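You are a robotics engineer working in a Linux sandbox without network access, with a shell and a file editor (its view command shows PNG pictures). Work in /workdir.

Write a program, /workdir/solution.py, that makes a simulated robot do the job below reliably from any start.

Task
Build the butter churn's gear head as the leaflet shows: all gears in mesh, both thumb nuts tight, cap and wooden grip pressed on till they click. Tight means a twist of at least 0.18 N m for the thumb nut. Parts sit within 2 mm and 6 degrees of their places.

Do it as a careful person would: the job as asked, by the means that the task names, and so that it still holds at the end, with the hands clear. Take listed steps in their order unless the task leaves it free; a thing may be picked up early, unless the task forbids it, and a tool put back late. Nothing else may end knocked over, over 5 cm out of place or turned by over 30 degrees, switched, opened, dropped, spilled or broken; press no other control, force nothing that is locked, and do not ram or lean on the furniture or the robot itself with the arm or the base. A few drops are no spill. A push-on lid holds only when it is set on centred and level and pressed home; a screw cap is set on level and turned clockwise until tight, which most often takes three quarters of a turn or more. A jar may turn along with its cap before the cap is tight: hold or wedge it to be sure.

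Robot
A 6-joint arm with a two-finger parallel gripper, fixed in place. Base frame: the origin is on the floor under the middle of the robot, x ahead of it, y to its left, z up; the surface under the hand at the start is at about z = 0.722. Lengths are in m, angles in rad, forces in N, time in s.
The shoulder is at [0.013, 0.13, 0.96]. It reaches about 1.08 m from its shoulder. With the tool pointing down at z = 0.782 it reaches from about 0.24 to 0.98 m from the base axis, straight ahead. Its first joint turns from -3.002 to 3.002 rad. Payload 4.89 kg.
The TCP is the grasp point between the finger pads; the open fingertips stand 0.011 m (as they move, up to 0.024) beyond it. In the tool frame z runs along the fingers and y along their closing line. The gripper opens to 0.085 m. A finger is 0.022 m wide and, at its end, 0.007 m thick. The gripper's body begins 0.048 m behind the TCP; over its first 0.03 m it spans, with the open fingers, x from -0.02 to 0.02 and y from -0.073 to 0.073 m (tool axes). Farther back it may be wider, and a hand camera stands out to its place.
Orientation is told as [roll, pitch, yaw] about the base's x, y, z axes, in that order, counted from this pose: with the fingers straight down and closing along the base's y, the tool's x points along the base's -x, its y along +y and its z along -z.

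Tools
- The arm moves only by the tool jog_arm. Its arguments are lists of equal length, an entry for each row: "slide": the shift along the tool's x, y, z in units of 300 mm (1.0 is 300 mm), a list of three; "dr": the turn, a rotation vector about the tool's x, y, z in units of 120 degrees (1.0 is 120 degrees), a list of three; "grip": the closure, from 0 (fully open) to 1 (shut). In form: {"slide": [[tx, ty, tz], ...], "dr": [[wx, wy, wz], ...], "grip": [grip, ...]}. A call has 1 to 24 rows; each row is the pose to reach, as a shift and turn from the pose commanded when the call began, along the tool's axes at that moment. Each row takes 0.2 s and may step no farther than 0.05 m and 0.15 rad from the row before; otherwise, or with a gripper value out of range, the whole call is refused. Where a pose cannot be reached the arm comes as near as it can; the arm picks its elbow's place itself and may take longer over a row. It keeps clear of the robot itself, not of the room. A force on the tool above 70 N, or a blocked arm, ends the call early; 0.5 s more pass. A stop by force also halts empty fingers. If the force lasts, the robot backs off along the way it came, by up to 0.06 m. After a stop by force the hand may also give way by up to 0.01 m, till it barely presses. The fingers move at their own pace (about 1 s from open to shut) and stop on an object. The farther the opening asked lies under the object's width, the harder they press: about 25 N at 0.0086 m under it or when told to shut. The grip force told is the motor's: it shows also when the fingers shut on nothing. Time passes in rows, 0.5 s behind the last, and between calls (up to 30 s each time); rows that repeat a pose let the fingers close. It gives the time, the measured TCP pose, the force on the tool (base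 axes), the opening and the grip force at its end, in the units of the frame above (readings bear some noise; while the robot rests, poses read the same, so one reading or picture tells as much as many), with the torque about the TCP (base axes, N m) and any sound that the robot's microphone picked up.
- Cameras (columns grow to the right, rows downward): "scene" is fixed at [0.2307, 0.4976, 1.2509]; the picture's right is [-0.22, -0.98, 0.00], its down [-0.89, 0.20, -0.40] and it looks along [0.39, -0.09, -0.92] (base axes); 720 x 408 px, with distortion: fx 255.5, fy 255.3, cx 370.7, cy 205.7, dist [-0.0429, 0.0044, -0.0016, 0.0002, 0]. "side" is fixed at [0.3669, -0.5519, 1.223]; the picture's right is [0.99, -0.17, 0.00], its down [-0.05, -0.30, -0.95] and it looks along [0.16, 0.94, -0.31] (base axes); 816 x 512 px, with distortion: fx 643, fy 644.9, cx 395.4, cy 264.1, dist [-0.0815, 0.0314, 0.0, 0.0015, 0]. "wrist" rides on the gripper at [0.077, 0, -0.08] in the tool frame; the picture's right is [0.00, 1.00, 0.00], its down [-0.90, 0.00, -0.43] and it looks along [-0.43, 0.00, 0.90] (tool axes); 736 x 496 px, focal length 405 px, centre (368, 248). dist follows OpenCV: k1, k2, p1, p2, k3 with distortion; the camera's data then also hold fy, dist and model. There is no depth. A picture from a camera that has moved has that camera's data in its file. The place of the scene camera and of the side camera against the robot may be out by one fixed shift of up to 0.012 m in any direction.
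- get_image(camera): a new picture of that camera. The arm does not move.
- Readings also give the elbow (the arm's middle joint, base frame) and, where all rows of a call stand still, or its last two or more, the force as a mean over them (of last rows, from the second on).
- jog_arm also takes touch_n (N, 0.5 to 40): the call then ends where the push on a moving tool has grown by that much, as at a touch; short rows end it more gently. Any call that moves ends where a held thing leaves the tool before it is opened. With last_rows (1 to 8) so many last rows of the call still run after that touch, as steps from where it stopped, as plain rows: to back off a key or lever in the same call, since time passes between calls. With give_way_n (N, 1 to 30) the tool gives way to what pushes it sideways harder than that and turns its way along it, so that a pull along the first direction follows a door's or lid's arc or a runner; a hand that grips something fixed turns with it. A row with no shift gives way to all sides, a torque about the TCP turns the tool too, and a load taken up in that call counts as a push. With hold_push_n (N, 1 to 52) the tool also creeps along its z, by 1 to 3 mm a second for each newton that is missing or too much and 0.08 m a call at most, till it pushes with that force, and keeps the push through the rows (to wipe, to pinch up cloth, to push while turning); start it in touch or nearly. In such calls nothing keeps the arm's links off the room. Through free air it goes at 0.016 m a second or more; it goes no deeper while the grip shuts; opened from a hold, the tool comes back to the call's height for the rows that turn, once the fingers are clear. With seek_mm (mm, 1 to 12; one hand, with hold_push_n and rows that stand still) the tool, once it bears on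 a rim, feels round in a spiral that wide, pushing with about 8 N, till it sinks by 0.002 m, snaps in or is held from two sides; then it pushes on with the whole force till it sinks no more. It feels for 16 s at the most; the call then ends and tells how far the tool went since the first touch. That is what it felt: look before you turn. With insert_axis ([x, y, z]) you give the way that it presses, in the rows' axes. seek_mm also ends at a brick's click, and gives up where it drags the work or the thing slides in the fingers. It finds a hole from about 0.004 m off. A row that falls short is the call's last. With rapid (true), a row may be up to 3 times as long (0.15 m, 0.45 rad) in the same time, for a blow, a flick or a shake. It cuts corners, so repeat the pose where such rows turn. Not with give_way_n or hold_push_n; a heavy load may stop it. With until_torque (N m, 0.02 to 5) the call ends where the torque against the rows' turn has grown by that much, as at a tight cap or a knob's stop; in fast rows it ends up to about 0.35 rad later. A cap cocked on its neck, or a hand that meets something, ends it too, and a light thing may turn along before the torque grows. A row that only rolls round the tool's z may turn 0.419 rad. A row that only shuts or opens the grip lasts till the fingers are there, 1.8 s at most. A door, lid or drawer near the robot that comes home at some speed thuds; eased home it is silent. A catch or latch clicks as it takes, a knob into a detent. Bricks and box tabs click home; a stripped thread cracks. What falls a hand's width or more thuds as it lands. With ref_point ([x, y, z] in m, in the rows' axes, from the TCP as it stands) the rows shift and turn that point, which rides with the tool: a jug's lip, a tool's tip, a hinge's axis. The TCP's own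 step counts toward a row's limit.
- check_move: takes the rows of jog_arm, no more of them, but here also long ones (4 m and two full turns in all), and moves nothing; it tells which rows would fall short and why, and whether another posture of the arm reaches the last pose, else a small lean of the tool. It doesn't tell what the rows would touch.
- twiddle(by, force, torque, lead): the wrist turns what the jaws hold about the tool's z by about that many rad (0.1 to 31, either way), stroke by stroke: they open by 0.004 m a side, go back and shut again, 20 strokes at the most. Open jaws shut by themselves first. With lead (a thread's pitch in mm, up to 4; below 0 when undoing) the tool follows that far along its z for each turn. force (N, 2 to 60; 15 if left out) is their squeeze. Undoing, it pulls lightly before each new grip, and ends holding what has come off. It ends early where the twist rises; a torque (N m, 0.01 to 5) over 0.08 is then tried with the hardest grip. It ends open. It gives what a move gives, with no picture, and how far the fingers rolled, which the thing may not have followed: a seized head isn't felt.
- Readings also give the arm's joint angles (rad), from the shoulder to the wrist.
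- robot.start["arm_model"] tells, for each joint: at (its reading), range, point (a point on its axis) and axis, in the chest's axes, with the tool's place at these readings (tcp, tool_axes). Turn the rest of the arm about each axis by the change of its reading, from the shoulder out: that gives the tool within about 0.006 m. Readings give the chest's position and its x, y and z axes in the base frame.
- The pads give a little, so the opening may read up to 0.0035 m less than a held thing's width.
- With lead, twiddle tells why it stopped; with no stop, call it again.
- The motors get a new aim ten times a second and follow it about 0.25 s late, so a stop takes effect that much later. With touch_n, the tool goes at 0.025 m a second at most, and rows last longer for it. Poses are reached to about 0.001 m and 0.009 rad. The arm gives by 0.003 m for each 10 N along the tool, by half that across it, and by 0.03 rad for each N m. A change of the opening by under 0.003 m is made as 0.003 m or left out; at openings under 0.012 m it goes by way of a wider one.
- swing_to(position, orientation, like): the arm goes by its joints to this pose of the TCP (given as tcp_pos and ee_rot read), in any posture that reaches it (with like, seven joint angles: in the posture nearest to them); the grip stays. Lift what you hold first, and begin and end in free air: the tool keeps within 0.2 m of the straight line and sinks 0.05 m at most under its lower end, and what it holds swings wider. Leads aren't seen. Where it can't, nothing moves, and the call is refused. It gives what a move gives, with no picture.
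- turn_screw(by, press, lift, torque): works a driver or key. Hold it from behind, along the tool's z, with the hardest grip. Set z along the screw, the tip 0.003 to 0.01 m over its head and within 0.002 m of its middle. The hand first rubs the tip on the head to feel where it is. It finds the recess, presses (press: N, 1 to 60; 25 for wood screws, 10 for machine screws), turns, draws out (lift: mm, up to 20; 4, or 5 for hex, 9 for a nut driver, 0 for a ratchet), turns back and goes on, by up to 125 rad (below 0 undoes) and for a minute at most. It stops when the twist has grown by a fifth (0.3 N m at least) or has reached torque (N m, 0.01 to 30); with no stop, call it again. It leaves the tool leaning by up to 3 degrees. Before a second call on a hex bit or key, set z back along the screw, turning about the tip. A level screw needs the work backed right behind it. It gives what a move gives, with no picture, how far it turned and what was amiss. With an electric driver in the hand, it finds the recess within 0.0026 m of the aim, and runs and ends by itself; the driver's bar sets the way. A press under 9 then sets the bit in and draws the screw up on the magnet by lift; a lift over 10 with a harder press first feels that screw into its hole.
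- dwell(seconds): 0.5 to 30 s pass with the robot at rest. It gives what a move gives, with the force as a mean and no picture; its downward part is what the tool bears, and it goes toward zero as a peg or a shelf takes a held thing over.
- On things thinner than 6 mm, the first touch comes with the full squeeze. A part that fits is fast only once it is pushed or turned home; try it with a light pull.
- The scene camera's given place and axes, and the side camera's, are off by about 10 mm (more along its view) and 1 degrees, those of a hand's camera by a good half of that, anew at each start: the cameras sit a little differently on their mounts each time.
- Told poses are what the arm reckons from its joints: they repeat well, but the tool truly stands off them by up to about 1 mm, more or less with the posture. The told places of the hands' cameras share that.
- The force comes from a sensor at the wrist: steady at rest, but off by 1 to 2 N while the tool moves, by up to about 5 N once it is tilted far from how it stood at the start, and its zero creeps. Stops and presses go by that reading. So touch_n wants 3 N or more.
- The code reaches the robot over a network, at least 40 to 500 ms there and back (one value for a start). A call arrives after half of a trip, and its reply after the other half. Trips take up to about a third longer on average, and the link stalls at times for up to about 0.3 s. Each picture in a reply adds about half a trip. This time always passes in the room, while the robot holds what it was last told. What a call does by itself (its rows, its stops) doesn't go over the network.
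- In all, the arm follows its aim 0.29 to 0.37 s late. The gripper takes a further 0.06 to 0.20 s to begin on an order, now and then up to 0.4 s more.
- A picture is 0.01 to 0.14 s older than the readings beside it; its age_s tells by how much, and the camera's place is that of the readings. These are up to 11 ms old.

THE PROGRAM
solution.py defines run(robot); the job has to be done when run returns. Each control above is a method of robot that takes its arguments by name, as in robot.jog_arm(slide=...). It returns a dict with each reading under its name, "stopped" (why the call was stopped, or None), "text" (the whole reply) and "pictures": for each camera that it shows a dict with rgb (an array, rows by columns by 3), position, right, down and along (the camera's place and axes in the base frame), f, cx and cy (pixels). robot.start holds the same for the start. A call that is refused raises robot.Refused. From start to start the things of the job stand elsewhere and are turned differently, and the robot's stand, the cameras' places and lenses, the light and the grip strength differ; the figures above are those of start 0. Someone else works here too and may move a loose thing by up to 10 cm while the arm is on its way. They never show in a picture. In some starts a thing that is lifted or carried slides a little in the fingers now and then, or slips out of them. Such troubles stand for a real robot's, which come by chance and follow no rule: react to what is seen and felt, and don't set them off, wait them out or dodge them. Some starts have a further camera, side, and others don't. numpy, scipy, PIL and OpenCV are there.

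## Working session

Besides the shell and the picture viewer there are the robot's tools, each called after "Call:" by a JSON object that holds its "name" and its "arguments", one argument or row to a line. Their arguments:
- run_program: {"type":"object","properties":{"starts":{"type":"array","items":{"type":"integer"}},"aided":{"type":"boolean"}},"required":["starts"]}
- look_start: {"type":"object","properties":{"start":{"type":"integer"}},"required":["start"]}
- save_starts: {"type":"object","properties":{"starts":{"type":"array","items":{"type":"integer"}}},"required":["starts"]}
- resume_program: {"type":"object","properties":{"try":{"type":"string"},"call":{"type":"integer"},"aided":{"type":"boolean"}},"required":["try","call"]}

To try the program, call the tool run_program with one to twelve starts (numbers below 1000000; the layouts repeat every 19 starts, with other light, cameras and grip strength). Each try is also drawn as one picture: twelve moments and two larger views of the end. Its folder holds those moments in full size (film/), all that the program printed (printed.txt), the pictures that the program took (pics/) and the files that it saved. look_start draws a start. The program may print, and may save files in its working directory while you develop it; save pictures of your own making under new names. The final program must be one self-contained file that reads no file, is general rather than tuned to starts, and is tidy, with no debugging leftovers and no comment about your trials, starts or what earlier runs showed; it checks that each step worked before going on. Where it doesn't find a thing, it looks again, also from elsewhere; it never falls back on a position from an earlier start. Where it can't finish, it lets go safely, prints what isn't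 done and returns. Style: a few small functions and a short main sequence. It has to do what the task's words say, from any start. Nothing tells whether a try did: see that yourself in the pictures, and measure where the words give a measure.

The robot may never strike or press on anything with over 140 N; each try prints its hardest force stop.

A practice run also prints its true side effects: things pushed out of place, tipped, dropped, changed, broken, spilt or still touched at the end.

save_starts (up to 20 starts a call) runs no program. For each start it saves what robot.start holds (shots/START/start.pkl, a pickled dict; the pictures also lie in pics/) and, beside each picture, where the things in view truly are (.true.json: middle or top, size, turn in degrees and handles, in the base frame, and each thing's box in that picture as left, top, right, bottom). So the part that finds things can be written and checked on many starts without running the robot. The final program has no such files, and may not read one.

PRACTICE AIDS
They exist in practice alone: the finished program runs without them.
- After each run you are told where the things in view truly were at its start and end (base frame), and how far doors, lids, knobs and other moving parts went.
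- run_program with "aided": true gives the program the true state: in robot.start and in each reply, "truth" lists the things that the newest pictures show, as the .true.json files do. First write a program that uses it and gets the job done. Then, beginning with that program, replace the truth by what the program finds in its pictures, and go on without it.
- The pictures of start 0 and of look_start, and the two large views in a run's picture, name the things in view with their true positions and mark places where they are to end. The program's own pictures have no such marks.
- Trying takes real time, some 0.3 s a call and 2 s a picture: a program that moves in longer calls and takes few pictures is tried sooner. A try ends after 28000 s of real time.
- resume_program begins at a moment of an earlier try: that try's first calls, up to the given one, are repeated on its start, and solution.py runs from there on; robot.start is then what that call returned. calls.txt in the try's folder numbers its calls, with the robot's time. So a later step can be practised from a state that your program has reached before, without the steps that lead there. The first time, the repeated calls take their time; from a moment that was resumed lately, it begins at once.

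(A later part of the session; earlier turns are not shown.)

```bash
cd /workdir; cat src/h_work.py
```

```text
# ---------------------------------------------------------------- handling a part

def reach_for(bench, part, tool, views=()):
    """Brings the open fingers round the part, after a last look at it. Returns the hold."""
    arm, kind, hold = bench.arm, part.kind, inv(part.pose) @ tool
    bench.travel(backed(tool, 60))
    arm.set_opening(max(kind.width + 11, 50))
    view, shifted = bench.look(), Thing(kind, part.pose)
    others = [other for other in bench.all_parts() if other.kind is not kind and np.linalg.norm(other.middle - part.middle) < 70]
    if slide(shifted, [view], grid(span(8, 0.5), span(8, 0.5), [0]), others=others) < 0.55 * sure_support(kind):
        raise Trouble(f"the {kind.name} is not where it was")
    if np.linalg.norm(shifted.middle - part.middle) > 2.5:
        part.pose, views = shifted.pose, ()
    refine([part], [view, *views], [[2, 2, 0.7, 0.01, 0.01, 0.02]], (2, 1.5), others)
    refine([part], [view], [[1, 1, 0.1, 0.002, 0.002, 0.01]], (2, 1.5), others)
    arm.set_opening(kind.width + 11)
    tool = part.pose @ hold
    arm.go(backed(tool, 30))
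    if not arm.move(tool, step=5, touch_n=6):
        short = between(arm.pose, tool)[2]
        arm.move(backed(arm.pose, 1.2 if short < 3 else 40))
        if short >= 3:
            raise Trouble(f"the fingers met something beside the {kind.name}")
    return hold


def take(bench, part, tool, views=()):
    """Grips the loose part and lifts it."""
    arm, hold = bench.arm, reach_for(bench, part, tool, views)
    arm.set_opening(0)
    if abs(arm.opening - part.kind.width + 0.5) > 3:
        let_go(bench, max(arm.opening, part.kind.width))
        raise Trouble(f"the fingers missed the {part.kind.name}")
    bench.parts.remove(part)
    bench.held = Thing(part.kind, frame(between(arm.pose, part.pose @ hold)[:3] * (1, 0, 1)) @ inv(hold), True)
    arm.go(frame(20 * Z) @ arm.aim, frame(60 * Z) @ arm.aim, step=15)


def let_go(bench, width):
    """Opens the fingers a little and draws them back."""
    arm, bench.held = bench.arm, None
    arm.set_opening(width + 10)
    arm.move(backed(arm.aim, 25), backed(arm.aim, 60), step=15)


def measure_hold(bench, view):
    """Finds how the held part sits in the fingers now, as it may have slid or turned between them."""
    held = bench.held
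    if bench.arm.opening < EMPTY:
        raise Trouble(f"the {held.kind.name} has slipped out")
    slid, pivot = Thing(held.kind, held.pose, True), inv(held.pose) @ frame(Z * (finger_length(held.kind.width) - 9))
    slide(slid, [view], grid(span(9, 0.6), [0], span(9, 0.6)), [pivot @ spin(angle, Y) @ inv(pivot) for angle in span(0.3, 0.04)])
    doubt = np.array([1, 1, 1, 0.02, 0.02, 0.01 + 0.1 * (held.kind.teeth > 0)])
    refine([held], [view], [doubt])
    refine([slid], [view], [3 * doubt], (3, 2, 2, 1.5, 1.5, 1.5))
    if support(slid, [view]) > support(held, [view]) + 0.07:
        held.pose = slid.pose


def resting_goals(bench, kind):
    """Poses in which such a part may be let go on a free patch of the board, each with a cost."""
    if kind is BRIDGE:
        return [(0, bench.board.pose @ BRIDGE_ON_BOARD @ spin(end)) for end in (0, np.pi)]
    points, taken = apply(bench.board.pose, grid(span(330, 30), np.arange(-210, -20, 30), [9])), bench.scene().skin
    free = cdist(points[:, :2], taken[taken[:, 2] > points[0, 2] + 5, :2]).min(1)
    spot = frame(points[np.argmax(np.minimum(free, 90 + kind.size[0] / 2) - 0.1 * abs(np.hypot(*points.T[:2]) - 620))])
    poses = [(abs(tilt), bench.settle(Thing(kind, spot @ spin(yaw) @ spin(tilt, Y) @ frame(-kind.middle))).pose)
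             for tilt, yaw in grid([0] if kind.ways == 2 else (0, np.pi / 2, -np.pi / 2), circle(12))]
    return [(2 * tilt + 0.3 * drop, frame(drop * Z) @ pose) for tilt, pose in poses for drop in (0, 4)]


def set_down(bench):
    """Lays the held part on the board, upright if the hold allows."""
    arm, held = bench.arm, bench.held
    _, tool = easiest(ranked(resting_goals(bench, held.kind), inv(held.pose)), open_hand(held.kind), bench.scene())
    if tool is None:
        raise Trouble(f"there is no place to lay the {held.kind.name} down")
    bench.travel(frame(65 * Z) @ tool)
    arm.move(tool, step=3, touch_n=5)
    bench.parts.append(bench.settle(held.moved(arm.pose)))
    let_go(bench, held.kind.width)


def recover(bench, step=None):
    """Rises clear of what went wrong, finds the case anew and frees the hand."""
    arm, bench.detour = bench.arm, next(bench.detours)
    carried = bench.held and bench.held.moved(arm.pose)
    arm.rise(TABLE + 220)
    if carried and arm.opening < EMPTY:
        bench.held = None
        bench.parts.append(bench.settle(carried))
    refind_case(bench)
    if bench.held:
        set_down(bench)


def withdraw(bench):
    """Lets go of what the hand may still hold, where it is borne, and rises clear."""
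    if bench.held:
        with suppress(Trouble):
            recover(bench)
    if bench.held:
        bench.arm.move(raised(bench.arm.aim, TABLE), touch_n=5)
        let_go(bench, bench.held.kind.width)
    bench.arm.rise(TABLE + 300)


# ---------------------------------------------------------------- the steps

@dataclass(eq=False)
class Step:
    kind: Kind
    x: float              # along the case
    z: float              # above its plate
    rest: float = 0       # how far above its seat the part rests till it is screwed or pressed home
    fastened: bool = False

    def seat(self, bench):
        """The part's place, counted from the case."""
        if self.kind is GRIP:
            return fitted_pose(bench, CRANK) @ GRIP_ON_CRANK
        return frame((self.x, 0, PLATE + self.z))

    @property
    def lead(self):
        """How far above its seat the part meets the top of its pin."""
        return 23.3 if self.kind is GRIP else PIN_TOPS[AXLE if self.kind is BRIDGE else self.x] - PLATE - self.z


def fitted_pose(bench, kind):
    return next(part.pose for part in bench.fitted.values() if part.kind is kind)


def seat_goals(bench, step):
    """Poses in which the part may be let go on its pin, each with a cost."""
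    seat, turns = bench.case.pose @ step.seat(bench), circle({0: 24, 2: 1, 4: 4}[step.kind.ways])
    if step.kind is CRANK:
        turns = [wrap(heading_of(fitted_pose(bench, DRIVE)[:3, 0]), np.pi / 2)]
    drops = [drop for drop in (0, 4, 8) if drop == 0 or step.kind in TUBES and drop < step.lead - 5]
    return [(0.12 * drop + 0.3 * abs(np.sin(angle)) * (step.kind is not GRIP), seat @ frame(Z * (step.rest + drop)) @ spin(angle))
            for drop in drops for angle in turns]


def sight(bench, tool):
    """Measures the hold and the case from that pose. Returns False if the held part hides the case."""
    bench.travel(tool)
    view = bench.look()
    measure_hold(bench, view)
    return measure_case(bench, [view], [bench.held])


def ease_crank(bench):
    """Sets the held crank on its shoulder and lets its arm sink into the socket's play; dropped, it would swing off."""
    arm, crank = bench.arm, bench.held
    arm.move(frame(-3.5 * Z) @ arm.aim, step=1, touch_n=4)
    edge = arm.aim @ crank.pose @ frame(11.3 * X)
    droop = -edge[:3, 0] @ bench.case.pose[:3, 2]
    arm.move(frame(-0.6 * Z) @ edge @ spin(0.075 - droop, Y) @ inv(edge) @ arm.aim, step=1)


def leave_on_pin(bench, step):
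    if step.kind is CRANK:
        ease_crank(bench)
    bench.fitted[step] = bench.held.moved(inv(bench.case.pose) @ bench.arm.pose)
    let_go(bench, step.kind.width)


def thread_on(bench, step, goal):
    """Slides the held part down its pin to the goal, which counts from the case, and lets go."""
    arm, held, seat = bench.arm, bench.held, step.seat(bench)
    lead = step.lead - apply(inv(seat), apply(goal, held.kind.shape.skin))[:, 2].min()

    def tool(height, twist=0.0):
        return bench.case.pose @ seat @ frame(Z * height, turn(Z * twist)) @ inv(seat) @ goal @ inv(held.pose)

    def height():
        return (inv(bench.case.pose) @ arm.pose @ held.pose - goal)[:3, 3] @ seat[:3, 2]

    any(sight(bench, tool(lead + 45) @ frame(aside * Y)) for aside in (0, 80, -80))
    sight(bench, tool(lead + 9))
    arm.latched = step.fastened = False
    arm.go(tool(lead + 4))
    twist, twists = 0, cycle(np.array([0.5, 0.25, -0.25, -0.5]) * 2 * np.pi / (step.kind.teeth or 14))
    for _ in range(6):
        if arm.move(tool(0, twist), step=1.5, touch_n=4.5 if step.kind is CRANK else 7) or height() < 2 or arm.opening < EMPTY:
            break
        if height() > min(lead - 4, 14):
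            down = arm.aim[:3, :3].T @ -(bench.case.pose @ seat)[:3, 2]
            arm.follow([arm.aim] * 4, hold_push_n=9, seek_mm=4, insert_axis=down.tolist())
        elif step.kind.teeth or step.kind is CRANK:
            arm.move(tool(height() + 1.5, twist), tool(height() + 1.5, twist := next(twists)))
        else:
            break
    if step.kind is CRANK:
        measure_hold(bench, bench.look())    # it may have turned between the fingers instead of going down
    if height() > (4 if step.kind is CRANK else lead - 4):
        raise Trouble(f"the {step.kind.name} does not find its pin")
    leave_on_pin(bench, step)


def fit(bench, step):
    """Fetches the part, from its pin if it is stuck there, and puts it on its pin."""
    for _ in range(4):
        if step in bench.fitted:
            bench.parts.append(bench.fitted.pop(step).moved(bench.case.pose))
            part, views = bench.parts[-1], ()
            bench.rebuild()
        else:
            part, views = locate(bench, step.kind)
        direct = plan(bench, part, seat_goals(bench, step), 1.15)
        start, end = direct or plan(bench, part, resting_goals(bench, part.kind)) or (None, None)
        if start is None:
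            raise Trouble(f"the {part.kind.name} cannot be gripped as it lies")
        goal = inv(bench.case.pose) @ end @ inv(start) @ part.pose
        take(bench, part, start, views)
        if direct:
            return thread_on(bench, step, goal)
        set_down(bench)


def match_on_pin(bench, step, views, others):
    """The best backed pose of the step's part anywhere along its pin."""
    kind, part = step.kind, Thing(step.kind, bench.case.pose @ step.seat(bench))
    swings = [spin(yaw) @ spin(droop, Y) for yaw, droop in grid(span(0.9, 0.03), (0.08, 0.14, 0.21, 0.28))]
    shifts = grid(span(1, 1), span(1, 1), np.arange(-1, step.lead)) @ part.pose[:3, :3].T
    slide(part, views, shifts, swings if kind is CRANK else phases(kind), others)
    refine([part], views, [[1, 1, 2, 0.05, 0.05, 0.05 if kind.ways or kind.teeth else 1e-4]], (3, 2, 1.5, 1.5), others)
    return part


def square_pose(drive, views, others):
    """The pose of the drive gear's square, which a crank on it gives away."""
    square = Thing(SQUARE, drive.pose)
    slide(square, views, grid(span(0.5, 0.5), span(0.5, 0.5), span(1, 1)), [spin(yaw) for yaw in circle(45) / 4], others)
    return next((other for other in others if other.kind is CRANK), square).pose


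def follow_train(bench, views, others):
    """Measures anew how the fitted gears and the crank are turned."""
    for step, part in bench.fitted.items():
        seen = part.moved(bench.case.pose)
        if step.kind is DRIVE:
            seen.pose = seen.pose @ spin(heading_of((inv(seen.pose) @ square_pose(seen, views, others))[:3, 0]))
        if step.kind.teeth:
            slide(seen, views, np.zeros((1, 3)), [spin(yaw) for yaw in span(np.pi, np.pi / 2) / step.kind.teeth], others)
            refine([seen], views, [[1e-3] * 5 + [0.03]], (1.5,), others)
        elif step.kind is CRANK:
            seen = match_on_pin(bench, step, views, others)
        part.pose = inv(bench.case.pose) @ seen.pose
    bench.rebuild()


def inspect(bench, step):
    """Looks at the step's pin and notes how the part sits on it, if it is there."""
    bench.arm.set_opening(WIDE_OPEN)
    views = two_views(bench, apply(bench.case.pose @ step.seat(bench), step.kind.middle), pitch=-0.35)
    others = [bench.fitted.pop(step).moved(bench.case.pose)] if step in bench.fitted else []
    bench.rebuild()
    measure_case(bench, views, others)
    follow_train(bench, views, others)
    part = match_on_pin(bench, step, views, [bench.case])
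    if support(part, views, others=[bench.case]) > 0.62 * sure_support(step.kind):
        bench.parts = [other for other in bench.parts if other.kind is not step.kind
                       or np.linalg.norm((other.middle - part.middle)[:2]) > 15]
        bench.fitted[step] = part.moved(inv(bench.case.pose))
    elif step.fastened:
        bench.fitted[step] = Thing(step.kind, step.seat(bench))
    bench.rebuild()


def straddle(bench, part, sinking=0):
    """Brings the open fingers round a part that is on its pin, with room for them to sink."""
    grasp = plan(bench, part, [(0, frame(-sinking * Z) @ pose) for pose in alike(part)], 0.01)
    if not grasp:
        raise Trouble(f"there is no room for the fingers at the {part.kind.name}")
    return reach_for(bench, part, grasp[0])


def tighten(bench, step):
    """Turns the thumb nut down till the wrist feels the torque."""
    arm, nut = bench.arm, bench.fitted[step]
    straddle(bench, nut.moved(bench.case.pose), (nut.pose - step.seat(bench))[2, 3])
    for _ in range(8):
        arm.read(arm.robot.twiddle(by=12.5, lead=1.0, torque=TIGHT, force=15))
        arm.aim = arm.pose
        step.fastened = "rose to the torque" in (arm.reply["stopped"] or "")
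        if arm.reply["stopped"]:
            break
    let_go(bench, NUT.width)


def press(bench, step):
    """Pushes the part home with the shut fingertips, harder and harder till it clicks."""
    arm, top = bench.arm, bench.case.pose @ bench.fitted[step].pose @ frame(Z * step.kind.size[2])
    options = [(abs(np.sin(angle)), top @ spin(angle)) for angle in circle(24)]
    _, tool = easiest(ranked(options, frame(Z * (finger_length(0) + 4), DOWN)), hand_shape(0), bench.scene())
    if tool is None:
        raise Trouble(f"there is no room to press the {step.kind.name}")
    arm.set_opening(0)
    bench.travel(backed(tool, 8))
    arm.move(backed(tool, -step.lead), step=1.5, touch_n=5)
    for force in (12, 20, 28, 36, 44, 52):
        arm.follow([arm.aim] * 8, hold_push_n=force)
        if arm.latched:
            break
    arm.move(backed(arm.aim, 15), backed(arm.aim, 50), step=5)
    step.fastened = arm.latched


def true_up(bench, step):
    """Lifts the crank level and turns it till it points along the bridge, taking up the play in its socket."""
    arm, crank, seat = bench.arm, bench.fitted[step].moved(bench.case.pose), bench.case.pose @ step.seat(bench)
    hold, (_, _, height, _, _, yaw) = straddle(bench, crank), between(seat, crank.pose)
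    stops = (height - 1, yaw), (0, yaw), (0, -0.06 * np.sign(yaw) * (abs(yaw) > 0.025)), (0, 0)
    poses = [crank.pose] + [seat @ frame(Z * z, turn(Z * angle)) for z, angle in stops]
    arm.set_opening(0)
    arm.follow([nudge(a, k * between(a, b)) @ hold for a, b in zip(poses, poses[1:]) for k in np.linspace(1 / 6, 1, 6)])
    bench.held = Thing(CRANK, inv(hold), True)
    leave_on_pin(bench, step)


def remedy(bench, step, fussy):
    """What has still to be done at the step, if anything."""
    if step not in bench.fitted:
        return fit
    _, _, height, _, droop, yaw = between(step.seat(bench), bench.fitted[step].pose)
    if height > step.rest + (5 if step.kind is CRANK else 2.5 if step.rest else 1.8):
        return fit
    if step.kind is CRANK:
        limits = (1.5, 0.1, 0.04) if fussy else (2, 0.11, 0.09)
        return true_up if (np.array([height, droop, abs(yaw)]) > limits).any() else None
    if step.kind is NUT:
        return tighten if height > 1.8 or not step.fastened else None
    return press if step.rest and not (step.fastened and bench.arm.latched) else None


def install(bench, step, action):
    """Begins with the action, if any, and works at the step till the pictures show that it is done."""
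    troubles, capped = Counter(), any(other.kind is CAP for other in bench.fitted)
    for attempt in range(14):
        try:
            if action:
                action(bench, step)
            inspect(bench, step)
            action = remedy(bench, step, attempt < 5 and not capped)
        except Trouble as trouble:
            troubles.update([str(trouble)])
            if max(troubles.values()) > 3:
                raise
            print(f"Trying again: {trouble}.")
            action = recover
        if not action:
            return bench.note_seated(step)
    raise Trouble(f"the {step.kind.name} is not in its place")


def leaflet_steps():
    """The steps in the leaflet's order, each with its first action. The push on the grip cocks the crank."""
    body = [Step(BUSH, AXLE, 0), Step(PINION, PIN_4, 0), Step(PINION, PIN_5, 0), Step(DOUBLE, PIN_3, 0),
            Step(DRIVE, AXLE, 11), Step(PILLAR, STUD_A, 0), Step(PILLAR, STUD_B, 0), Step(COLLAR, PIN_4, 17),
            Step(COLLAR, PIN_5, 17), Step(BRIDGE, 0, 32), Step(NUT, STUD_A, 38, 6), Step(NUT, STUD_B, 38, 6)]
    crank, grip, cap = Step(CRANK, AXLE, 56), Step(GRIP, AXLE + CRANK_ARM, 67.7, 1), Step(CAP, AXLE, 69.8, 0.8)
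    return [*((step, fit) for step in body), (crank, None), (grip, fit), (crank, true_up), (cap, fit), (crank, None), (cap, None)]


def run(robot):
    bench, steps = Bench(Arm(robot)), leaflet_steps()
    try:
        find_case(bench, find_board(bench))
        while steps:
            install(bench, *steps[0])
            steps.pop(0)
        print("The gear head is built.")
    except (Trouble, robot.Refused) as trouble:
        print(f"Stopped: {trouble}. Not done: {', '.join(step.kind.name for step in dict(steps))}.")
    withdraw(bench)
```

```bash
cd /workdir; cat dev/lg; cat dev/log.py; grep -n '=====\|Trying\|Stopped' runs/028_start107/log.txt | tail -30
```

```text
#!/bin/bash
# dev/lg RUN 'from regex' nth lines
awk -v p="$2" -v n="${3:-1}" '$0~p{c++} c>=n' /workdir/runs/$1/log.txt | head -${4:-30} | sed -E 's/the force on the tool changed by as much as was asked; the commanded pose now li?e?s? /touch/; s/; the commanded pose is now the( measured one)?//; s/stopped in //; s/ +/ /g; s/\[ /[/g' | cut -c1-175

# ======== dev log
def log(*a):
    with open('log.txt','a') as f: f.write('%6.1f '%STATE.get('t',0)+' '.join(str(x) for x in a).replace('np.float64','')+'\n')
def _tr(kind,c):
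    m=[t for t in STATE.get('truth') or [] if t['name']==kind.name]
    if not m: return ''
    t=min(m,key=lambda t:np.linalg.norm(1000*np.array(t['centre'])-c)); return 'ERR %s truetilt %d yaw %d'%(np.round(c-1000*np.array(t['centre']),1),t['tilt'],t['yaw'])
def _desc(th,tool=None):
    p=th.pose_at(tool); c=apply(p,th.kind.middle); return '%s %s tilt %.1f yaw %.0f %s'%(th.kind.name,np.round(c,1),np.degrees(angle_between(p[:3,2],Z)),np.degrees(heading_of(p[:3,0])),_tr(th.kind,c))
def _call(): return STATE['n']+STATE.get('calls',0)
_read=Arm.read
def _read2(self,r):
    _read(self,r); STATE['t']=r['time']; STATE['n']=STATE.get('n',-1)+1
    if r.get('stopped') or r.get('heard'): log('   STOP call',_call(),(r['stopped'] or '')[:100],'HEARD '+r['heard'] if r.get('heard') else '','p',self.pose[:3,3],'F',np.array(r['ft_force']),'w %.1f'%self.opening)
Arm.read=_read2
def _wrap(name,after,before=None):
    f=globals()[name]
    def g(*a,**k):
        st=before(*a,**k) if before else None
        try: r=f(*a,**k)
        except Trouble as e:
            if not getattr(e,'seen',0): log('TROUBLE in',name,e,'call',_call(),'shot',len(SHOTS)); e.seen=1
            raise
        after(st,r,*a,**k); return r
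    g.__name__=name; globals()[name]=g
_deg=np.array([1,1,1,57.3,57.3,57.3])
def _store(bench,step,action=None):
    _pk.dump(dict(board=bench.board.pose,case=bench.case.pose,cam=bench.arm.camera.pose,told=bench.arm.camera.told,parts=[(p.kind.name,p.pose) for p in bench.parts],fitted=[(p.kind.name,p.pose) for p in bench.fitted.values()],xs=[s.x for s in bench.fitted],aim=bench.arm.aim,closure=bench.arm.closure,grey=bench.grey),open('state_%d.pkl'%_call(),'wb'))
    log('=====',step.kind.name,step.x,'call',_call(),'shot',len(SHOTS),'cpu %.0f'%_time.process_time())
_wrap('install',lambda *a:save_shots(),_store)
_wrap('find_case',lambda st,r,b,v:log('case',_desc(b.case),between(b.arm.camera.told,b.arm.camera.pose)*_deg))
_wrap('survey',lambda st,r,b,*a:log('survey shot',len(SHOTS)))
_wrap('scan',lambda st,r,b,*a:log('scan missing',[k.name for k in st] if len(st)<15 else 'all','->',[k.name for k in b.missing()]) if len(st)<15 or b.missing() else None,lambda b,*a:b.missing())
_wrap('locate',lambda st,r,b,k:log('located',_desc(r[0]),'s %.2f'%support(*r)[0],'shot',len(SHOTS)))
_wrap('plan',lambda st,r,b,part,*a:log('plan',r and [round(np.degrees(angle_between(t[:3,2],-Z))) for t in r],r and 'tip %s'%apply(inv(part.pose)@r[0],Z*finger_length(part.kind.width))))
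_wrap('reach_for',lambda st,r,b,part,*a:log('reached',between(st,part.pose)*_deg,_desc(part)),lambda b,part,*a:part.pose)
_wrap('take',lambda st,r,b,*a:log('took w %.1f'%b.arm.opening,'F',np.array(b.arm.reply['ft_force'])))
def _hold(st,r,b,v):
    sups=STATE['sups'][-2:]; log(' hold'+(' SLID' if sups[0]>sups[1]+.07 else ''),between(st,b.held.pose)*_deg,'s %.2f/%.2f'%(sups[1],sups[0]),_desc(b.held,v.tool),'shot',len(SHOTS))
_wrap('measure_hold',_hold,lambda b,v:b.held.pose)
_wrap('measure_case',lambda st,r,b,*a:log(' case',between(st,b.case.pose)*_deg,'s %.2f'%STATE['sups'][-1] if r else 'HIDDEN',_tr(CASE,apply(b.case.pose,CASE.middle))),lambda b,*a:b.case.pose)
_wrap('refind_case',lambda st,r,b,*a:log('REFIND case',between(st,b.case.pose)*_deg,'s',np.array(STATE['sups'][-3:]),_tr(CASE,apply(b.case.pose,CASE.middle)),'shot',len(SHOTS)),lambda b,*a:b.case.pose)
_wrap('let_go',lambda *a:None,lambda b,w:log('let go F',np.array(b.arm.reply['ft_force']),'p',b.arm.pose[:3,3]))
_wrap('inspect',lambda st,r,b,step:log('inspect',*((between(step.seat(b),b.fitted[step].pose)*_deg,_desc(b.fitted[step].moved(b.case.pose))) if step in b.fitted else ('NONE',)),'s %.2f'%STATE['sups'][-1],'shot',len(SHOTS)))
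_wrap('remedy',lambda st,r,b,step,*a:r and log('remedy',r.__name__,'call',_call()))
for _n in ('set_down','true_up'): _wrap(_n,lambda *a:None,lambda *a,_n=_n:log(_n.upper()))
for _n in ('thread_on','tighten','press','fit','recover'): _wrap(_n,lambda *a:None)
_support=support
def support(*a,**k):
    r=_support(*a,**k); STATE['sups']=STATE.get('sups',[])[-5:]+[r[0]]; return r
_run=run
def run(robot):
    t0=_time.time()
    try: _run(robot)
    finally: save_shots(); log('end real %.0f cpu %.0f'%(_time.time()-t0,_time.process_time()))
2:  48.7 ===== wide bush -52.9 call 22 shot 10 cpu 6
15: 199.0 ===== pinion 40.3 call 75 shot 29 cpu 62
27: 260.1 ===== pinion 70.6 call 102 shot 36 cpu 64
40: 326.2 ===== double gear -2.5 call 130 shot 43 cpu 67
53: 394.5 ===== drive gear -52.9 call 158 shot 50 cpu 70
71: 483.0 ===== pillar -104.9 call 195 shot 58 cpu 78
83: 546.1 ===== pillar 104.9 call 222 shot 65 cpu 81
95: 626.7 ===== collar 40.3 call 253 shot 72 cpu 85
109: 687.2 ===== collar 70.6 call 281 shot 79 cpu 88
121: 756.0 ===== bridge 0 call 307 shot 86 cpu 102
135: 824.3 ===== thumb nut -104.9 call 336 shot 94 cpu 105
154:1087.2 ===== thumb nut 104.9 call 379 shot 104 cpu 110
176:1363.6 ===== crank -52.9 call 426 shot 115 cpu 122
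200:1508.7 ===== wooden grip 29.1 call 479 shot 128 cpu 155
217:1624.4 ===== crank -52.9 call 519 shot 137 cpu 168
```

```bash
cd /workdir; cat src/a_geometry.py src/d_arm.py src/e_bench.py
```

```text
"""Assembles the butter churn's gear head with the hand camera and the wrist's force sensor.

Lengths are in mm and angles in rad. A pose is a 4 x 4 matrix. A part's origin is the middle of
its underside, with z along its bore; the case's x runs along its pins, towards the pinions.
"""
import re
from collections import Counter
from contextlib import suppress
from dataclasses import dataclass
from functools import cache, cached_property
from itertools import cycle, product

import cv2
import numpy as np
from scipy.linalg import block_diag
from scipy.optimize import least_squares
from scipy.spatial.distance import cdist
from scipy.spatial.transform import Rotation

X, Y, Z = np.eye(3)
TABLE = 722.0
BORE = 4.12                                         # the radius of a bore at its chamfer
WIDE_OPEN, EMPTY = 85.3, 5                          # openings of the gripper
FULL_STRETCH = 811
TIGHT = 0.25                                        # N m
LEVEL = np.array([1, 1, 1e-3, 1e-5, 1e-5, 0.004])   # doubt in the pose of a thing that stands level
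DOWN = np.diag([-1.0, 1.0, -1.0])


class Trouble(Exception):
    """A step went wrong in a way that a fresh look and another try may mend."""


# ---------------------------------------------------------------- poses

def unit(v):
    return v / (np.linalg.norm(v, axis=-1, keepdims=True) + 1e-12)


def turn(rotvec):
    return Rotation.from_rotvec(rotvec).as_matrix()


def frame(place=(0, 0, 0), axes=np.eye(3)):
    pose = np.eye(4)
    pose[:3, :3], pose[:3, 3] = axes, place
    return pose


def spin(angle, axis=Z):
    return frame(axes=turn(axis * angle))


def inv(pose):
    return frame(-pose[:3, :3].T @ pose[:3, 3], pose[:3, :3].T)


def apply(pose, points):
    return points @ pose[:3, :3].T + pose[:3, 3]


def nudge(pose, step):
    """The pose after a shift and a turn (six numbers) along its own axes."""
    return pose @ frame(step[:3], turn(step[3:]))


def between(first, second):
    """The step that nudges the first pose into the second."""
    step = inv(first) @ second
    return np.r_[step[:3, 3], Rotation.from_matrix(step[:3, :3]).as_rotvec()]


def swing(start, end):
    """The rotation vector of the shortest turn from one direction to another."""
    axis = np.cross(start, end)
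    return unit(axis) * np.arctan2(np.linalg.norm(axis), start @ end)


def angle_between(a, b):
    return np.arccos(np.clip(unit(a) @ unit(b), -1, 1))


def heading_of(point):
    return np.arctan2(point[1], point[0])


def wrap(angle, period=2 * np.pi):
    return (angle + period / 2) % period - period / 2


def span(reach, step):
    return np.arange(-round(reach / step), round(reach / step) + 1) * step


def circle(count):
    return np.arange(count) * 2 * np.pi / count


def grid(*axes):
    return np.stack(np.meshgrid(*axes, indexing="ij"), -1).reshape(-1, len(axes))


# ---------------------------------------------------------------- the arm

def tool_axes(yaw, pitch=0.0):
    """Fingers down and turned by yaw; a pitch below zero swings them away from the camera."""
    return turn(Z * yaw) @ turn(Y * pitch) @ DOWN


def lean_and_yaw(pose):
    lean = swing(-Z, pose[:3, 2])
    level = turn(-lean) @ pose[:3, :3] @ DOWN
    return lean, np.arctan2(level[1, 0], level[0, 0])


def posture(pose):
    """The arm's stretch, its last joint's angle and the middles of its wrist joints for a tool pose."""
    shoulder = np.array([60, 0, 960])
    wrist = pose[:3, 3] - 241.8 * pose[:3, 2] - shoulder
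    heading = np.arctan2(wrist[1], wrist[0]) - np.arcsin(133.9 / max(np.hypot(*wrist[:2]), 134))
    across = np.array([-np.sin(heading), np.cos(heading), 0])
    back = unit(np.cross(across, pose[:3, 2]))
    forearm = wrist + 99.7 * back - 133.9 * across
    joints = shoulder + np.array([wrist, wrist + 99.7 * back, forearm])
    return np.linalg.norm(forearm), np.arctan2(-back @ pose[:3, 1], back @ pose[:3, 0]), joints


def reachable(pose):
    stretch, roll, _ = posture(pose)
    return 250 < stretch <= FULL_STRETCH and abs(roll) < 2.95


def raised(tool, height):
    """The tool's pose lifted to that height, and drawn in as far as the arm's reach demands."""
    tool = frame(Z * (height - tool[2, 3])) @ tool
    while posture(tool)[0] > FULL_STRETCH and np.hypot(*tool[:2, 3]) > 400:
        tool = frame(-5 * unit(tool[:3, 3] * (1, 1, 0))) @ tool
    return tool


def backed(tool, distance):
    return tool @ frame(-distance * Z)


class Arm:
    """Moves the tool to poses in the base frame and takes pictures."""

    def __init__(self, robot):
        self.robot, self.closure, self.latched = robot, 0.0, False
        self.read(robot.start)
        self.aim = self.pose
        self.camera = Camera(robot.start["pictures"]["wrist"], self.pose)

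    def read(self, reply):
        self.reply, self.opening = reply, 1000 * reply["gripper_width"]
        self.pose = frame(1000 * np.array(reply["tcp_pos"]), Rotation.from_euler("xyz", reply["ee_rot"]).as_matrix() @ DOWN)
        for sound in re.findall("snap|click|pop", str(reply.get("heard"))):
            self.latched = sound != "pop"

    def aim_here(self):
        """Takes up the measured pose as the aim, but for a slight turn that is only the arm's give."""
        give = np.linalg.norm(between(self.aim, self.pose)[3:]) < 0.015 and "measured" not in (self.reply["stopped"] or "")
        self.aim = frame(self.pose[:3, 3], (self.aim if give else self.pose)[:3, :3])

    def follow(self, path, **options):
        """Runs through the poses; returns False if the move ended early."""
        for rows in (path[first:first + 24] for first in range(0, len(path), 24)):
            steps = np.array([between(self.aim, pose) for pose in rows])
            self.read(self.robot.jog_arm(slide=(steps[:, :3] / 300).tolist(), dr=(steps[:, 3:] / np.radians(120)).tolist(),
                                         grip=[self.closure] * len(steps), **options))
            self.aim, miss = rows[-1], np.linalg.norm(between(rows[-1], self.pose)[:3])
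            if self.reply["stopped"] or miss > 1.2:
                self.aim_here()
            if self.reply["stopped"] or miss > 6:
                return False
        return True

    def path(self, start, goal, step=40.0):
        """Poses along a straight line, turning the way round that the last joint allows."""
        (lean, yaw), (end_lean, end_yaw) = lean_and_yaw(start), lean_and_yaw(goal)
        roll = posture(start)[1] - posture(goal)[1]
        change, way = roll + wrap(end_yaw - yaw - roll), goal[:3, 3] - start[:3, 3]
        count = int(max(np.linalg.norm(way) / step, (abs(change) + np.linalg.norm(end_lean - lean)) / 0.14)) + 1
        return [frame(start[:3, 3] + k * way, turn(lean + k * (end_lean - lean)) @ tool_axes(yaw + k * change))
                for k in np.arange(1, count + 1) / count]

    def move(self, *goals, step=40.0, **options):
        legs = [self.path(a, b, step) for a, b in zip((self.aim, *goals), goals)]
        return self.follow(sum(legs, []) + [goals[-1]], **options)

    def go(self, *goals, **options):
        """A move that should meet nothing; a near miss of the last goal is made up for."""
        if not self.move(*goals, **options):
            raise Trouble(f"the arm stopped on its way ({self.reply['stopped'] or 'out of reach'})")
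        if self.aim is not goals[-1]:
            self.move(goals[-1])

    def rise(self, height):
        self.move(raised(self.aim, max(height, self.aim[2, 3])), step=20)

    def set_opening(self, opening):
        self.closure = float(np.clip(1 - opening / WIDE_OPEN, 0, 1))
        self.follow([self.aim] * 2)

    def look(self):
        reply = self.robot.get_image(camera="wrist")
        return View(reply["pictures"]["wrist"]["rgb"], self.camera, self.pose, self.opening)

    def viewpoint(self, target, yaw, pitch, distance):
        """The tool pose that has the target straight before the camera."""
        axes = tool_axes(yaw, pitch)
        return frame(target - axes @ apply(self.camera.pose, Z * distance), axes)


# ---------------------------------------------------------------- the bench

class Bench:
    """What is known of the board, the case and the loose parts, and safe ways of moving among them."""

    def __init__(self, arm):
        self.arm, self.board, self.case, self.grey = arm, None, None, np.full(3, 128.0)
        self.parts, self.fitted = [], {}    # the fitted parts by their steps; their poses count from the case
        self.held = None
        self.detours = cycle((0, 0.5, -0.5))
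        self.detour = next(self.detours)    # turns the viewpoints, so that a second look is from elsewhere

    def rebuild(self):
        """Makes the fitted parts a part of the case's shape."""
        for (step, grip), crank in product(self.fitted.items(), self.fitted.values()):
            if step.kind is GRIP and step.fastened and crank.kind is CRANK:
                grip.pose = crank.pose @ GRIP_ON_CRANK
        self.case.kind = Kind(CASE.name, Group([Thing(CASE, np.eye(4)), *self.fitted.values()]))

    def note_seated(self, step):
        """Puts the step's part exactly on its seat, so that errors of measuring do not add up."""
        seat, part = step.seat(self), self.fitted[step]
        if step.kind is not CRANK:
            part.pose = seat @ spin(between(seat, part.pose)[5])
        self.rebuild()

    def all_parts(self):
        return self.parts + [part.moved(self.case.pose) for part in self.fitted.values()]

    def missing(self):
        """The kinds of the parts whose whereabouts are not known."""
        return list((Counter(KIT) - Counter(part.kind for part in self.all_parts())).elements())

    @property
    def leaflet(self):
        return Thing(LEAFLET, self.board.pose @ LEAFLET_ON_BOARD)

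    def floor(self, points):
        """The height of the table, the board or the case under each point."""
        height = np.full(points.shape[:-1], TABLE)
        for thing in filter(None, (self.board, self.case)):
            local = apply(inv(thing.pose), points)
            for middle, half in thing.kind.shape.boxes:
                over = (abs(local[..., :2] - middle[:2]) < half[:2]).all(-1)
                height = np.maximum(height, over * (points[..., 2] - local[..., 2] + middle[2] + half[2]))
        return height

    def settle(self, thing):
        """Lowers or lifts the thing till it rests on the floor."""
        skin = apply(thing.pose, thing.kind.shape.skin)
        thing.pose = frame(Z * (self.floor(skin) - skin[:, 2]).max()) @ thing.pose
        return thing

    def buries(self, thing):
        """Whether the thing would lie well inside the table, the board or the case."""
        skin = apply(thing.pose, thing.kind.shape.skin)
        gaps = [body.kind.shape.distance(apply(inv(body.pose), skin)) for body in (self.board, self.case)]
        return np.min([*gaps, skin[:, 2] - TABLE]) < -3

    def scene(self, without=None, near=None):
        """Everything that the hand must keep clear of."""
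        parts = [part for part in self.all_parts()
                 if not (without and part.kind is without.kind and part.overlaps(without))
                 and (near is None or np.linalg.norm(part.middle - near) < 120 + part.kind.size[0] / 2)]
        return Group([self.board, self.leaflet, *([Thing(CASE, self.case.pose)] if self.case else []), *parts])

    def room(self, tools, scene):
        """The clearance of the hand as it is now, with what it holds, at each of these poses."""
        room = clearances(tools, hand_shape(round(self.arm.opening)), scene)
        for k, tool in enumerate(tools if self.held else ()):
            room[k] = min(room[k], self.held.kind.shape.distance(apply(inv(tool @ self.held.pose), scene.skin)).min())
        return room

    def travel(self, goal):
        """Goes to the goal by the lowest way that is clear, and well above anything loose."""
        start, scene = self.arm.aim, self.scene()
        low, at_ends = max(start[2, 3], goal[2, 3]), self.room([start, goal], scene)
        if np.linalg.norm((goal - start)[:2, 3]) > 50:
            hanging = start[2, 3] - apply(start @ self.held.pose, self.held.kind.shape.skin)[:, 2].min() if self.held else 70
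            low = max(low, TABLE + 78 + max(26, hanging))
        for height in np.arange(low, max(low, 1080) + 1, 25):
            stops = [start, raised(start, height), raised(goal, height), goal]
            path = np.array(sum((self.arm.path(a, b, 15) for a, b in zip(stops, stops[1:])), []))
            margins = at_ends - 1.5 + 0.15 * cdist(path[:, :2, 3], [start[:2, 3], goal[:2, 3]])
            if (self.room(path, scene) >= np.minimum(margins.min(1), 14)).all():
                return self.arm.go(*stops[1:])
        raise Trouble("there is no clear way")

    def prepare(self, view):
        """Hides the leaflet's drawings from searches and takes the board's colour as the view's grey."""
        pixels = view.ignore(self.leaflet).project(apply(self.board.pose, grid(span(460, 8), span(250, 8), [9])))[None]
        colours = view.sample(view.rgb, pixels)[view.sample(view.ignored, pixels) == 0]
        if len(colours) > 40:
            self.grey = np.median(colours[np.ptp(colours, axis=1) < 0.35 * colours.max(1) + 1], axis=0)
        view.grey = self.grey
        return view.ignore(self.held) if self.held else view

    def look(self):
        return self.prepare(self.arm.look())

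    def look_at(self, target, distance, yaw=0.0, pitch=0.0, aside=0.0):
        """Looks at the target from about that distance; at yaw zero the camera is on the robot's side."""
        heading, scene = heading_of(target) + self.detour, self.scene()
        options = grid(span(1.5, 0.3), span(0.6, 0.15), np.arange(0, 200, 40))
        for more_yaw, more_pitch, farther in sorted(options, key=lambda option: abs(option) @ (1, 2.1, 0.01)):
            tool = self.arm.viewpoint(target, heading + yaw + more_yaw, pitch + more_pitch, distance + farther) @ frame(aside * Y)
            if tool[2, 3] > TABLE + 95 and self.room([tool], scene)[0] > 18:
                self.travel(tool)
                return self.look()
        raise Trouble("there is no place to look from")


def clearances(tools, hand, scene):
    """How far the hand and the wrist stay from the scene at each pose; below zero out of reach."""
    corners = np.array([apply(tool, hand.corners) for tool in tools])
    room = np.minimum(scene.distance(corners), corners[..., 2] - TABLE).min(1)
    for k in np.flatnonzero(room > 0):
        if not reachable(tools[k]):
            room[k] = -1
            continue
        local, joints = apply(inv(tools[k]), scene.skin), posture(tools[k])[2]
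        near = local[(local[:, 2] < 50) & (abs(local[:, :2]) < 130).all(1)]
        wrist = min(joints[:, 2].min() - TABLE - 20, cdist(joints, scene.skin).min()) - 62
        room[k] = min(room[k], wrist, hand.distance(near).min(initial=25))
    return room


def overlook(arm, heading):
    arm.move(raised(arm.aim, 1130), spin(np.clip(heading, -1.8, 1.8)) @ frame((540, 0, 1130), tool_axes(0, -0.15)))
    return arm.look()


def find_grey(views):
    points = level_grid((0, 0), 1500, 6, TABLE + 5)
    plan = top_view(views, [np.clip((0.55 - view.warmth()) / 0.3, -0.5, 0.5) for view in views], points)
    return next(rectangles(plan, points, (470, 260)))


def find_board(bench):
    """Looks round from high up for the grey board on the wooden table."""
    start, views = heading_of(bench.arm.pose[:3, 3]), []
    bench.arm.set_opening(WIDE_OPEN)
    for change in (0, -0.8, 0.8, -1.6, 1.6):
        views.append(overlook(bench.arm, start + change))
        fit, pose = find_grey(views)
        if fit > 0.15:
            views += [overlook(bench.arm, heading_of(pose[:3, 3]) + side) for side in (0.4, 0, -0.4)]
            fit, pose = find_grey(views)
        if fit > 0.42:
            bench.board = Thing(BOARD, frame(-5 * Z) @ pose @ spin(np.pi * (pose[:2, 1] @ pose[:2, 3] < 0)))
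            refine([bench.board], views, [LEVEL * 8], (8, 5, 3, 2))
            return [bench.prepare(view) for view in views]
    raise Trouble("the work board is not in sight")


def find_blue(views, centre, reach, step):
    """The case's pose from its blue plate alone; its two ends are not told apart."""
    points = level_grid(centre, reach, step, TABLE + 9 + PLATE)
    plan = top_view(views, [np.clip((-0.1 - view.warmth()) / 0.2, 0, 1) for view in views], points)
    fit, pose = next(rectangles(plan, points, (125, 52)))
    if fit < 0.25:
        raise Trouble("the case is not in sight")
    return frame(-PLATE * Z) @ pose


def match_each(case, views, turns):
    """Copies of the case, each matched to one view alone, and their mean support."""
    copies = [Thing(case.kind, case.pose) for _ in views]
    scores = [slide(copy, [view], grid(span(12, 0.75), span(12, 0.75), [0]), turns) for copy, view in zip(copies, views)]
    for copy, view in zip(copies, views):
        refine([copy], [view], [[2, 2, 2, 0.02, 0.02, 0.02]], (2, 1.5))
    return np.mean(scores), copies


def reconcile(case, copies, pads, views):
    """Moves the case and the camera so that they agree with what each single view showed."""
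    camera, marks = views[0].camera, np.array([(x, 0, z) for x, top in PIN_TOPS.items() for z in (PLATE, top)])
    camera_pose, case_pose, pad_marks = camera.pose, case.pose, pads.kind.shape.points[::8]

    def pixels(poses, pad_pose):
        return np.vstack([views[0].project(apply(views[0].tool @ pad_pose, pad_marks)),
                          *(view.project(apply(pose, marks)) for pose, view in zip(poses, views))])

    def misfit(step):
        camera.pose, case.pose = nudge(camera_pose, step[:6]), nudge(case_pose, step[6:])
        return np.r_[(pixels([case.pose] * len(views), np.eye(4)) - seen).ravel(), 30 * step[3:6]]

    seen = pixels([copy.pose for copy in copies], pads.pose)
    misfit(least_squares(misfit, np.zeros(12), loss="soft_l1", x_scale=[1, 1, 1, 0.01, 0.01, 0.01] * 2).x)
    pads.pose = np.eye(4)


def calibrate(case, views):
    """Finds the camera's true place on the hand, and the case, from the finger pads and the case's pins."""
    camera, pads = views[0].camera, Thing(Kind("pads", pad_shape(views[0].opening)), np.eye(4), True)
    sight = unit(11 * X + 5 * Z - camera.pose[:3, 3])
    slide(pads, views[::2], grid(span(14, 0.6), span(14, 0.6), span(24, 3)) @ [Y, np.cross(Y, sight), sight])
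    refine([pads], views, [[3] * 3 + [1e-4] * 3])
    camera.pose, pads.pose = inv(pads.pose) @ camera.pose, np.eye(4)
    plate, turns = find_blue(views, case.middle, 180, 2), [spin(yaw) for yaw in span(0.03, 0.015)]
    ends = [match_each(Thing(CASE, plate @ spin(end)), views, turns) for end in (0, np.pi)]
    copies = max(ends, key=lambda end: end[0])[1]
    case.pose = copies[0].pose
    reconcile(case, copies, pads, views)
    refine([case, pads], views, [[5, 5, 5, 0.02, 0.02, 0.03], [0.4] * 3 + [0.002] * 3], (3, 2, 2, 1.5, 1.5),
           camera_doubt=[6, 6, 6, 0.01, 0.01, 0.01])
    return np.median([support(case, [view]) for view in views])


def find_case(bench, views):
    """Finds the case and walks round it, till the camera is calibrated on it."""
    stations = np.array([(-2.0, 0.2, 240, 30), (-1.1, -0.25, 300, -30), (-0.2, 0.25, 220, 0),
                         (0.7, -0.3, 300, 40), (1.6, 0.1, 250, -40), (2.3, 0.25, 330, 0)])
    for _ in range(3):
        bench.case = Thing(CASE, find_blue(views, bench.board.middle, 600, 4))
        bench.arm.set_opening(60)
        close = [bench.look_at(apply(bench.case.pose, np.array([x, 0, 45])), distance, yaw, pitch)
                 for yaw, pitch, distance, x in stations]
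        if calibrate(bench.case, close) > 0.4:
            return
        bench.arm.camera.pose, bench.detour = bench.arm.camera.told, next(bench.detours)
        views = [bench.prepare(overlook(bench.arm, heading_of(bench.board.middle) + side)) for side in (0.3, -0.3)]
    raise Trouble("the case's pins cannot be made out")


def search_case(case, guesses, views, others):
    """Of the case as it is and the best matches near the guessed poses, the one that the views back best."""
    trials = [Thing(case.kind, pose) for pose in guesses]
    for trial in trials:
        slide(trial, views, grid(span(12, 1), span(12, 1), span(2, 2)), [spin(yaw) for yaw in span(0.06, 0.015)], others)
        refine([trial], views, [[2, 2, 2, 0.01, 0.01, 0.02]], (2, 1.5, 1.5), others)
    return max([case, *trials], key=lambda trial: support(trial, views, others=others)[0] + 0.03 * (trial is case))


def refind_case(bench):
    """Looks from high up for the case, which may have been moved."""
    others = [bench.held] if bench.held else []
    views = two_views(bench, bench.case.middle, 400, aside=170 * len(others))
    plate = find_blue(views, bench.case.middle, 260, 2)
    plate = plate @ spin(np.pi * (plate[:3, 0] @ bench.case.pose[:3, 0] < 0))
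    bench.case = search_case(bench.case, [bench.case.pose, plate], views, others)


def measure_case(bench, views, others):
    """Follows the case, which creeps as it is worked on. Returns False if too little of it is in sight."""
    seen = Thing(bench.case.kind, bench.case.pose)
    if sum(len(view.edges(seen, others)[0]) for view in views) < max(110, 0.06 * len(seen.kind.shape.points)):
        return False
    refine([seen], views, [[1, 1, 0.5, 0.003, 0.003, 0.005]], (3, 2, 1.5, 1.5), others)
    if support(seen, views, others=others) < 0.4:
        seen = search_case(seen, [bench.case.pose], views, others)
    if support(seen, views, others=others) < 0.22:
        raise Trouble("the case is not where it was")
    bench.case = seen
    return True


def survey(bench):
    """Pictures of the whole front of the board, where the parts lie."""
    bench.arm.set_opening(WIDE_OPEN)
    spots = [(x, -255, 9) for x in span(450, 150)] + [(-x, -50, 9) for x in span(400, 200)]
    views = [bench.look_at(spot, 310, 0, -0.1) for spot in apply(bench.board.pose, np.array(spots) - 120 * bench.detour * Y)]
    slide(bench.board, views, grid(span(16, 1), span(16, 1), [0]), [spin(angle) for angle in span(0.02, 0.005)])
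    refine([bench.board], views, [LEVEL * 2], (2, 1.5))
    return views


def two_views(bench, point, distance=200, pitch=-0.2, aside=0.0):
    """Pictures of the point from the left and from the right."""
    side = np.sign(wrap(lean_and_yaw(bench.arm.aim)[1] - heading_of(point))) or 1
    return [bench.look_at(point, distance, 0.8 * way, pitch, aside * way) for way in (side, -side)]
```

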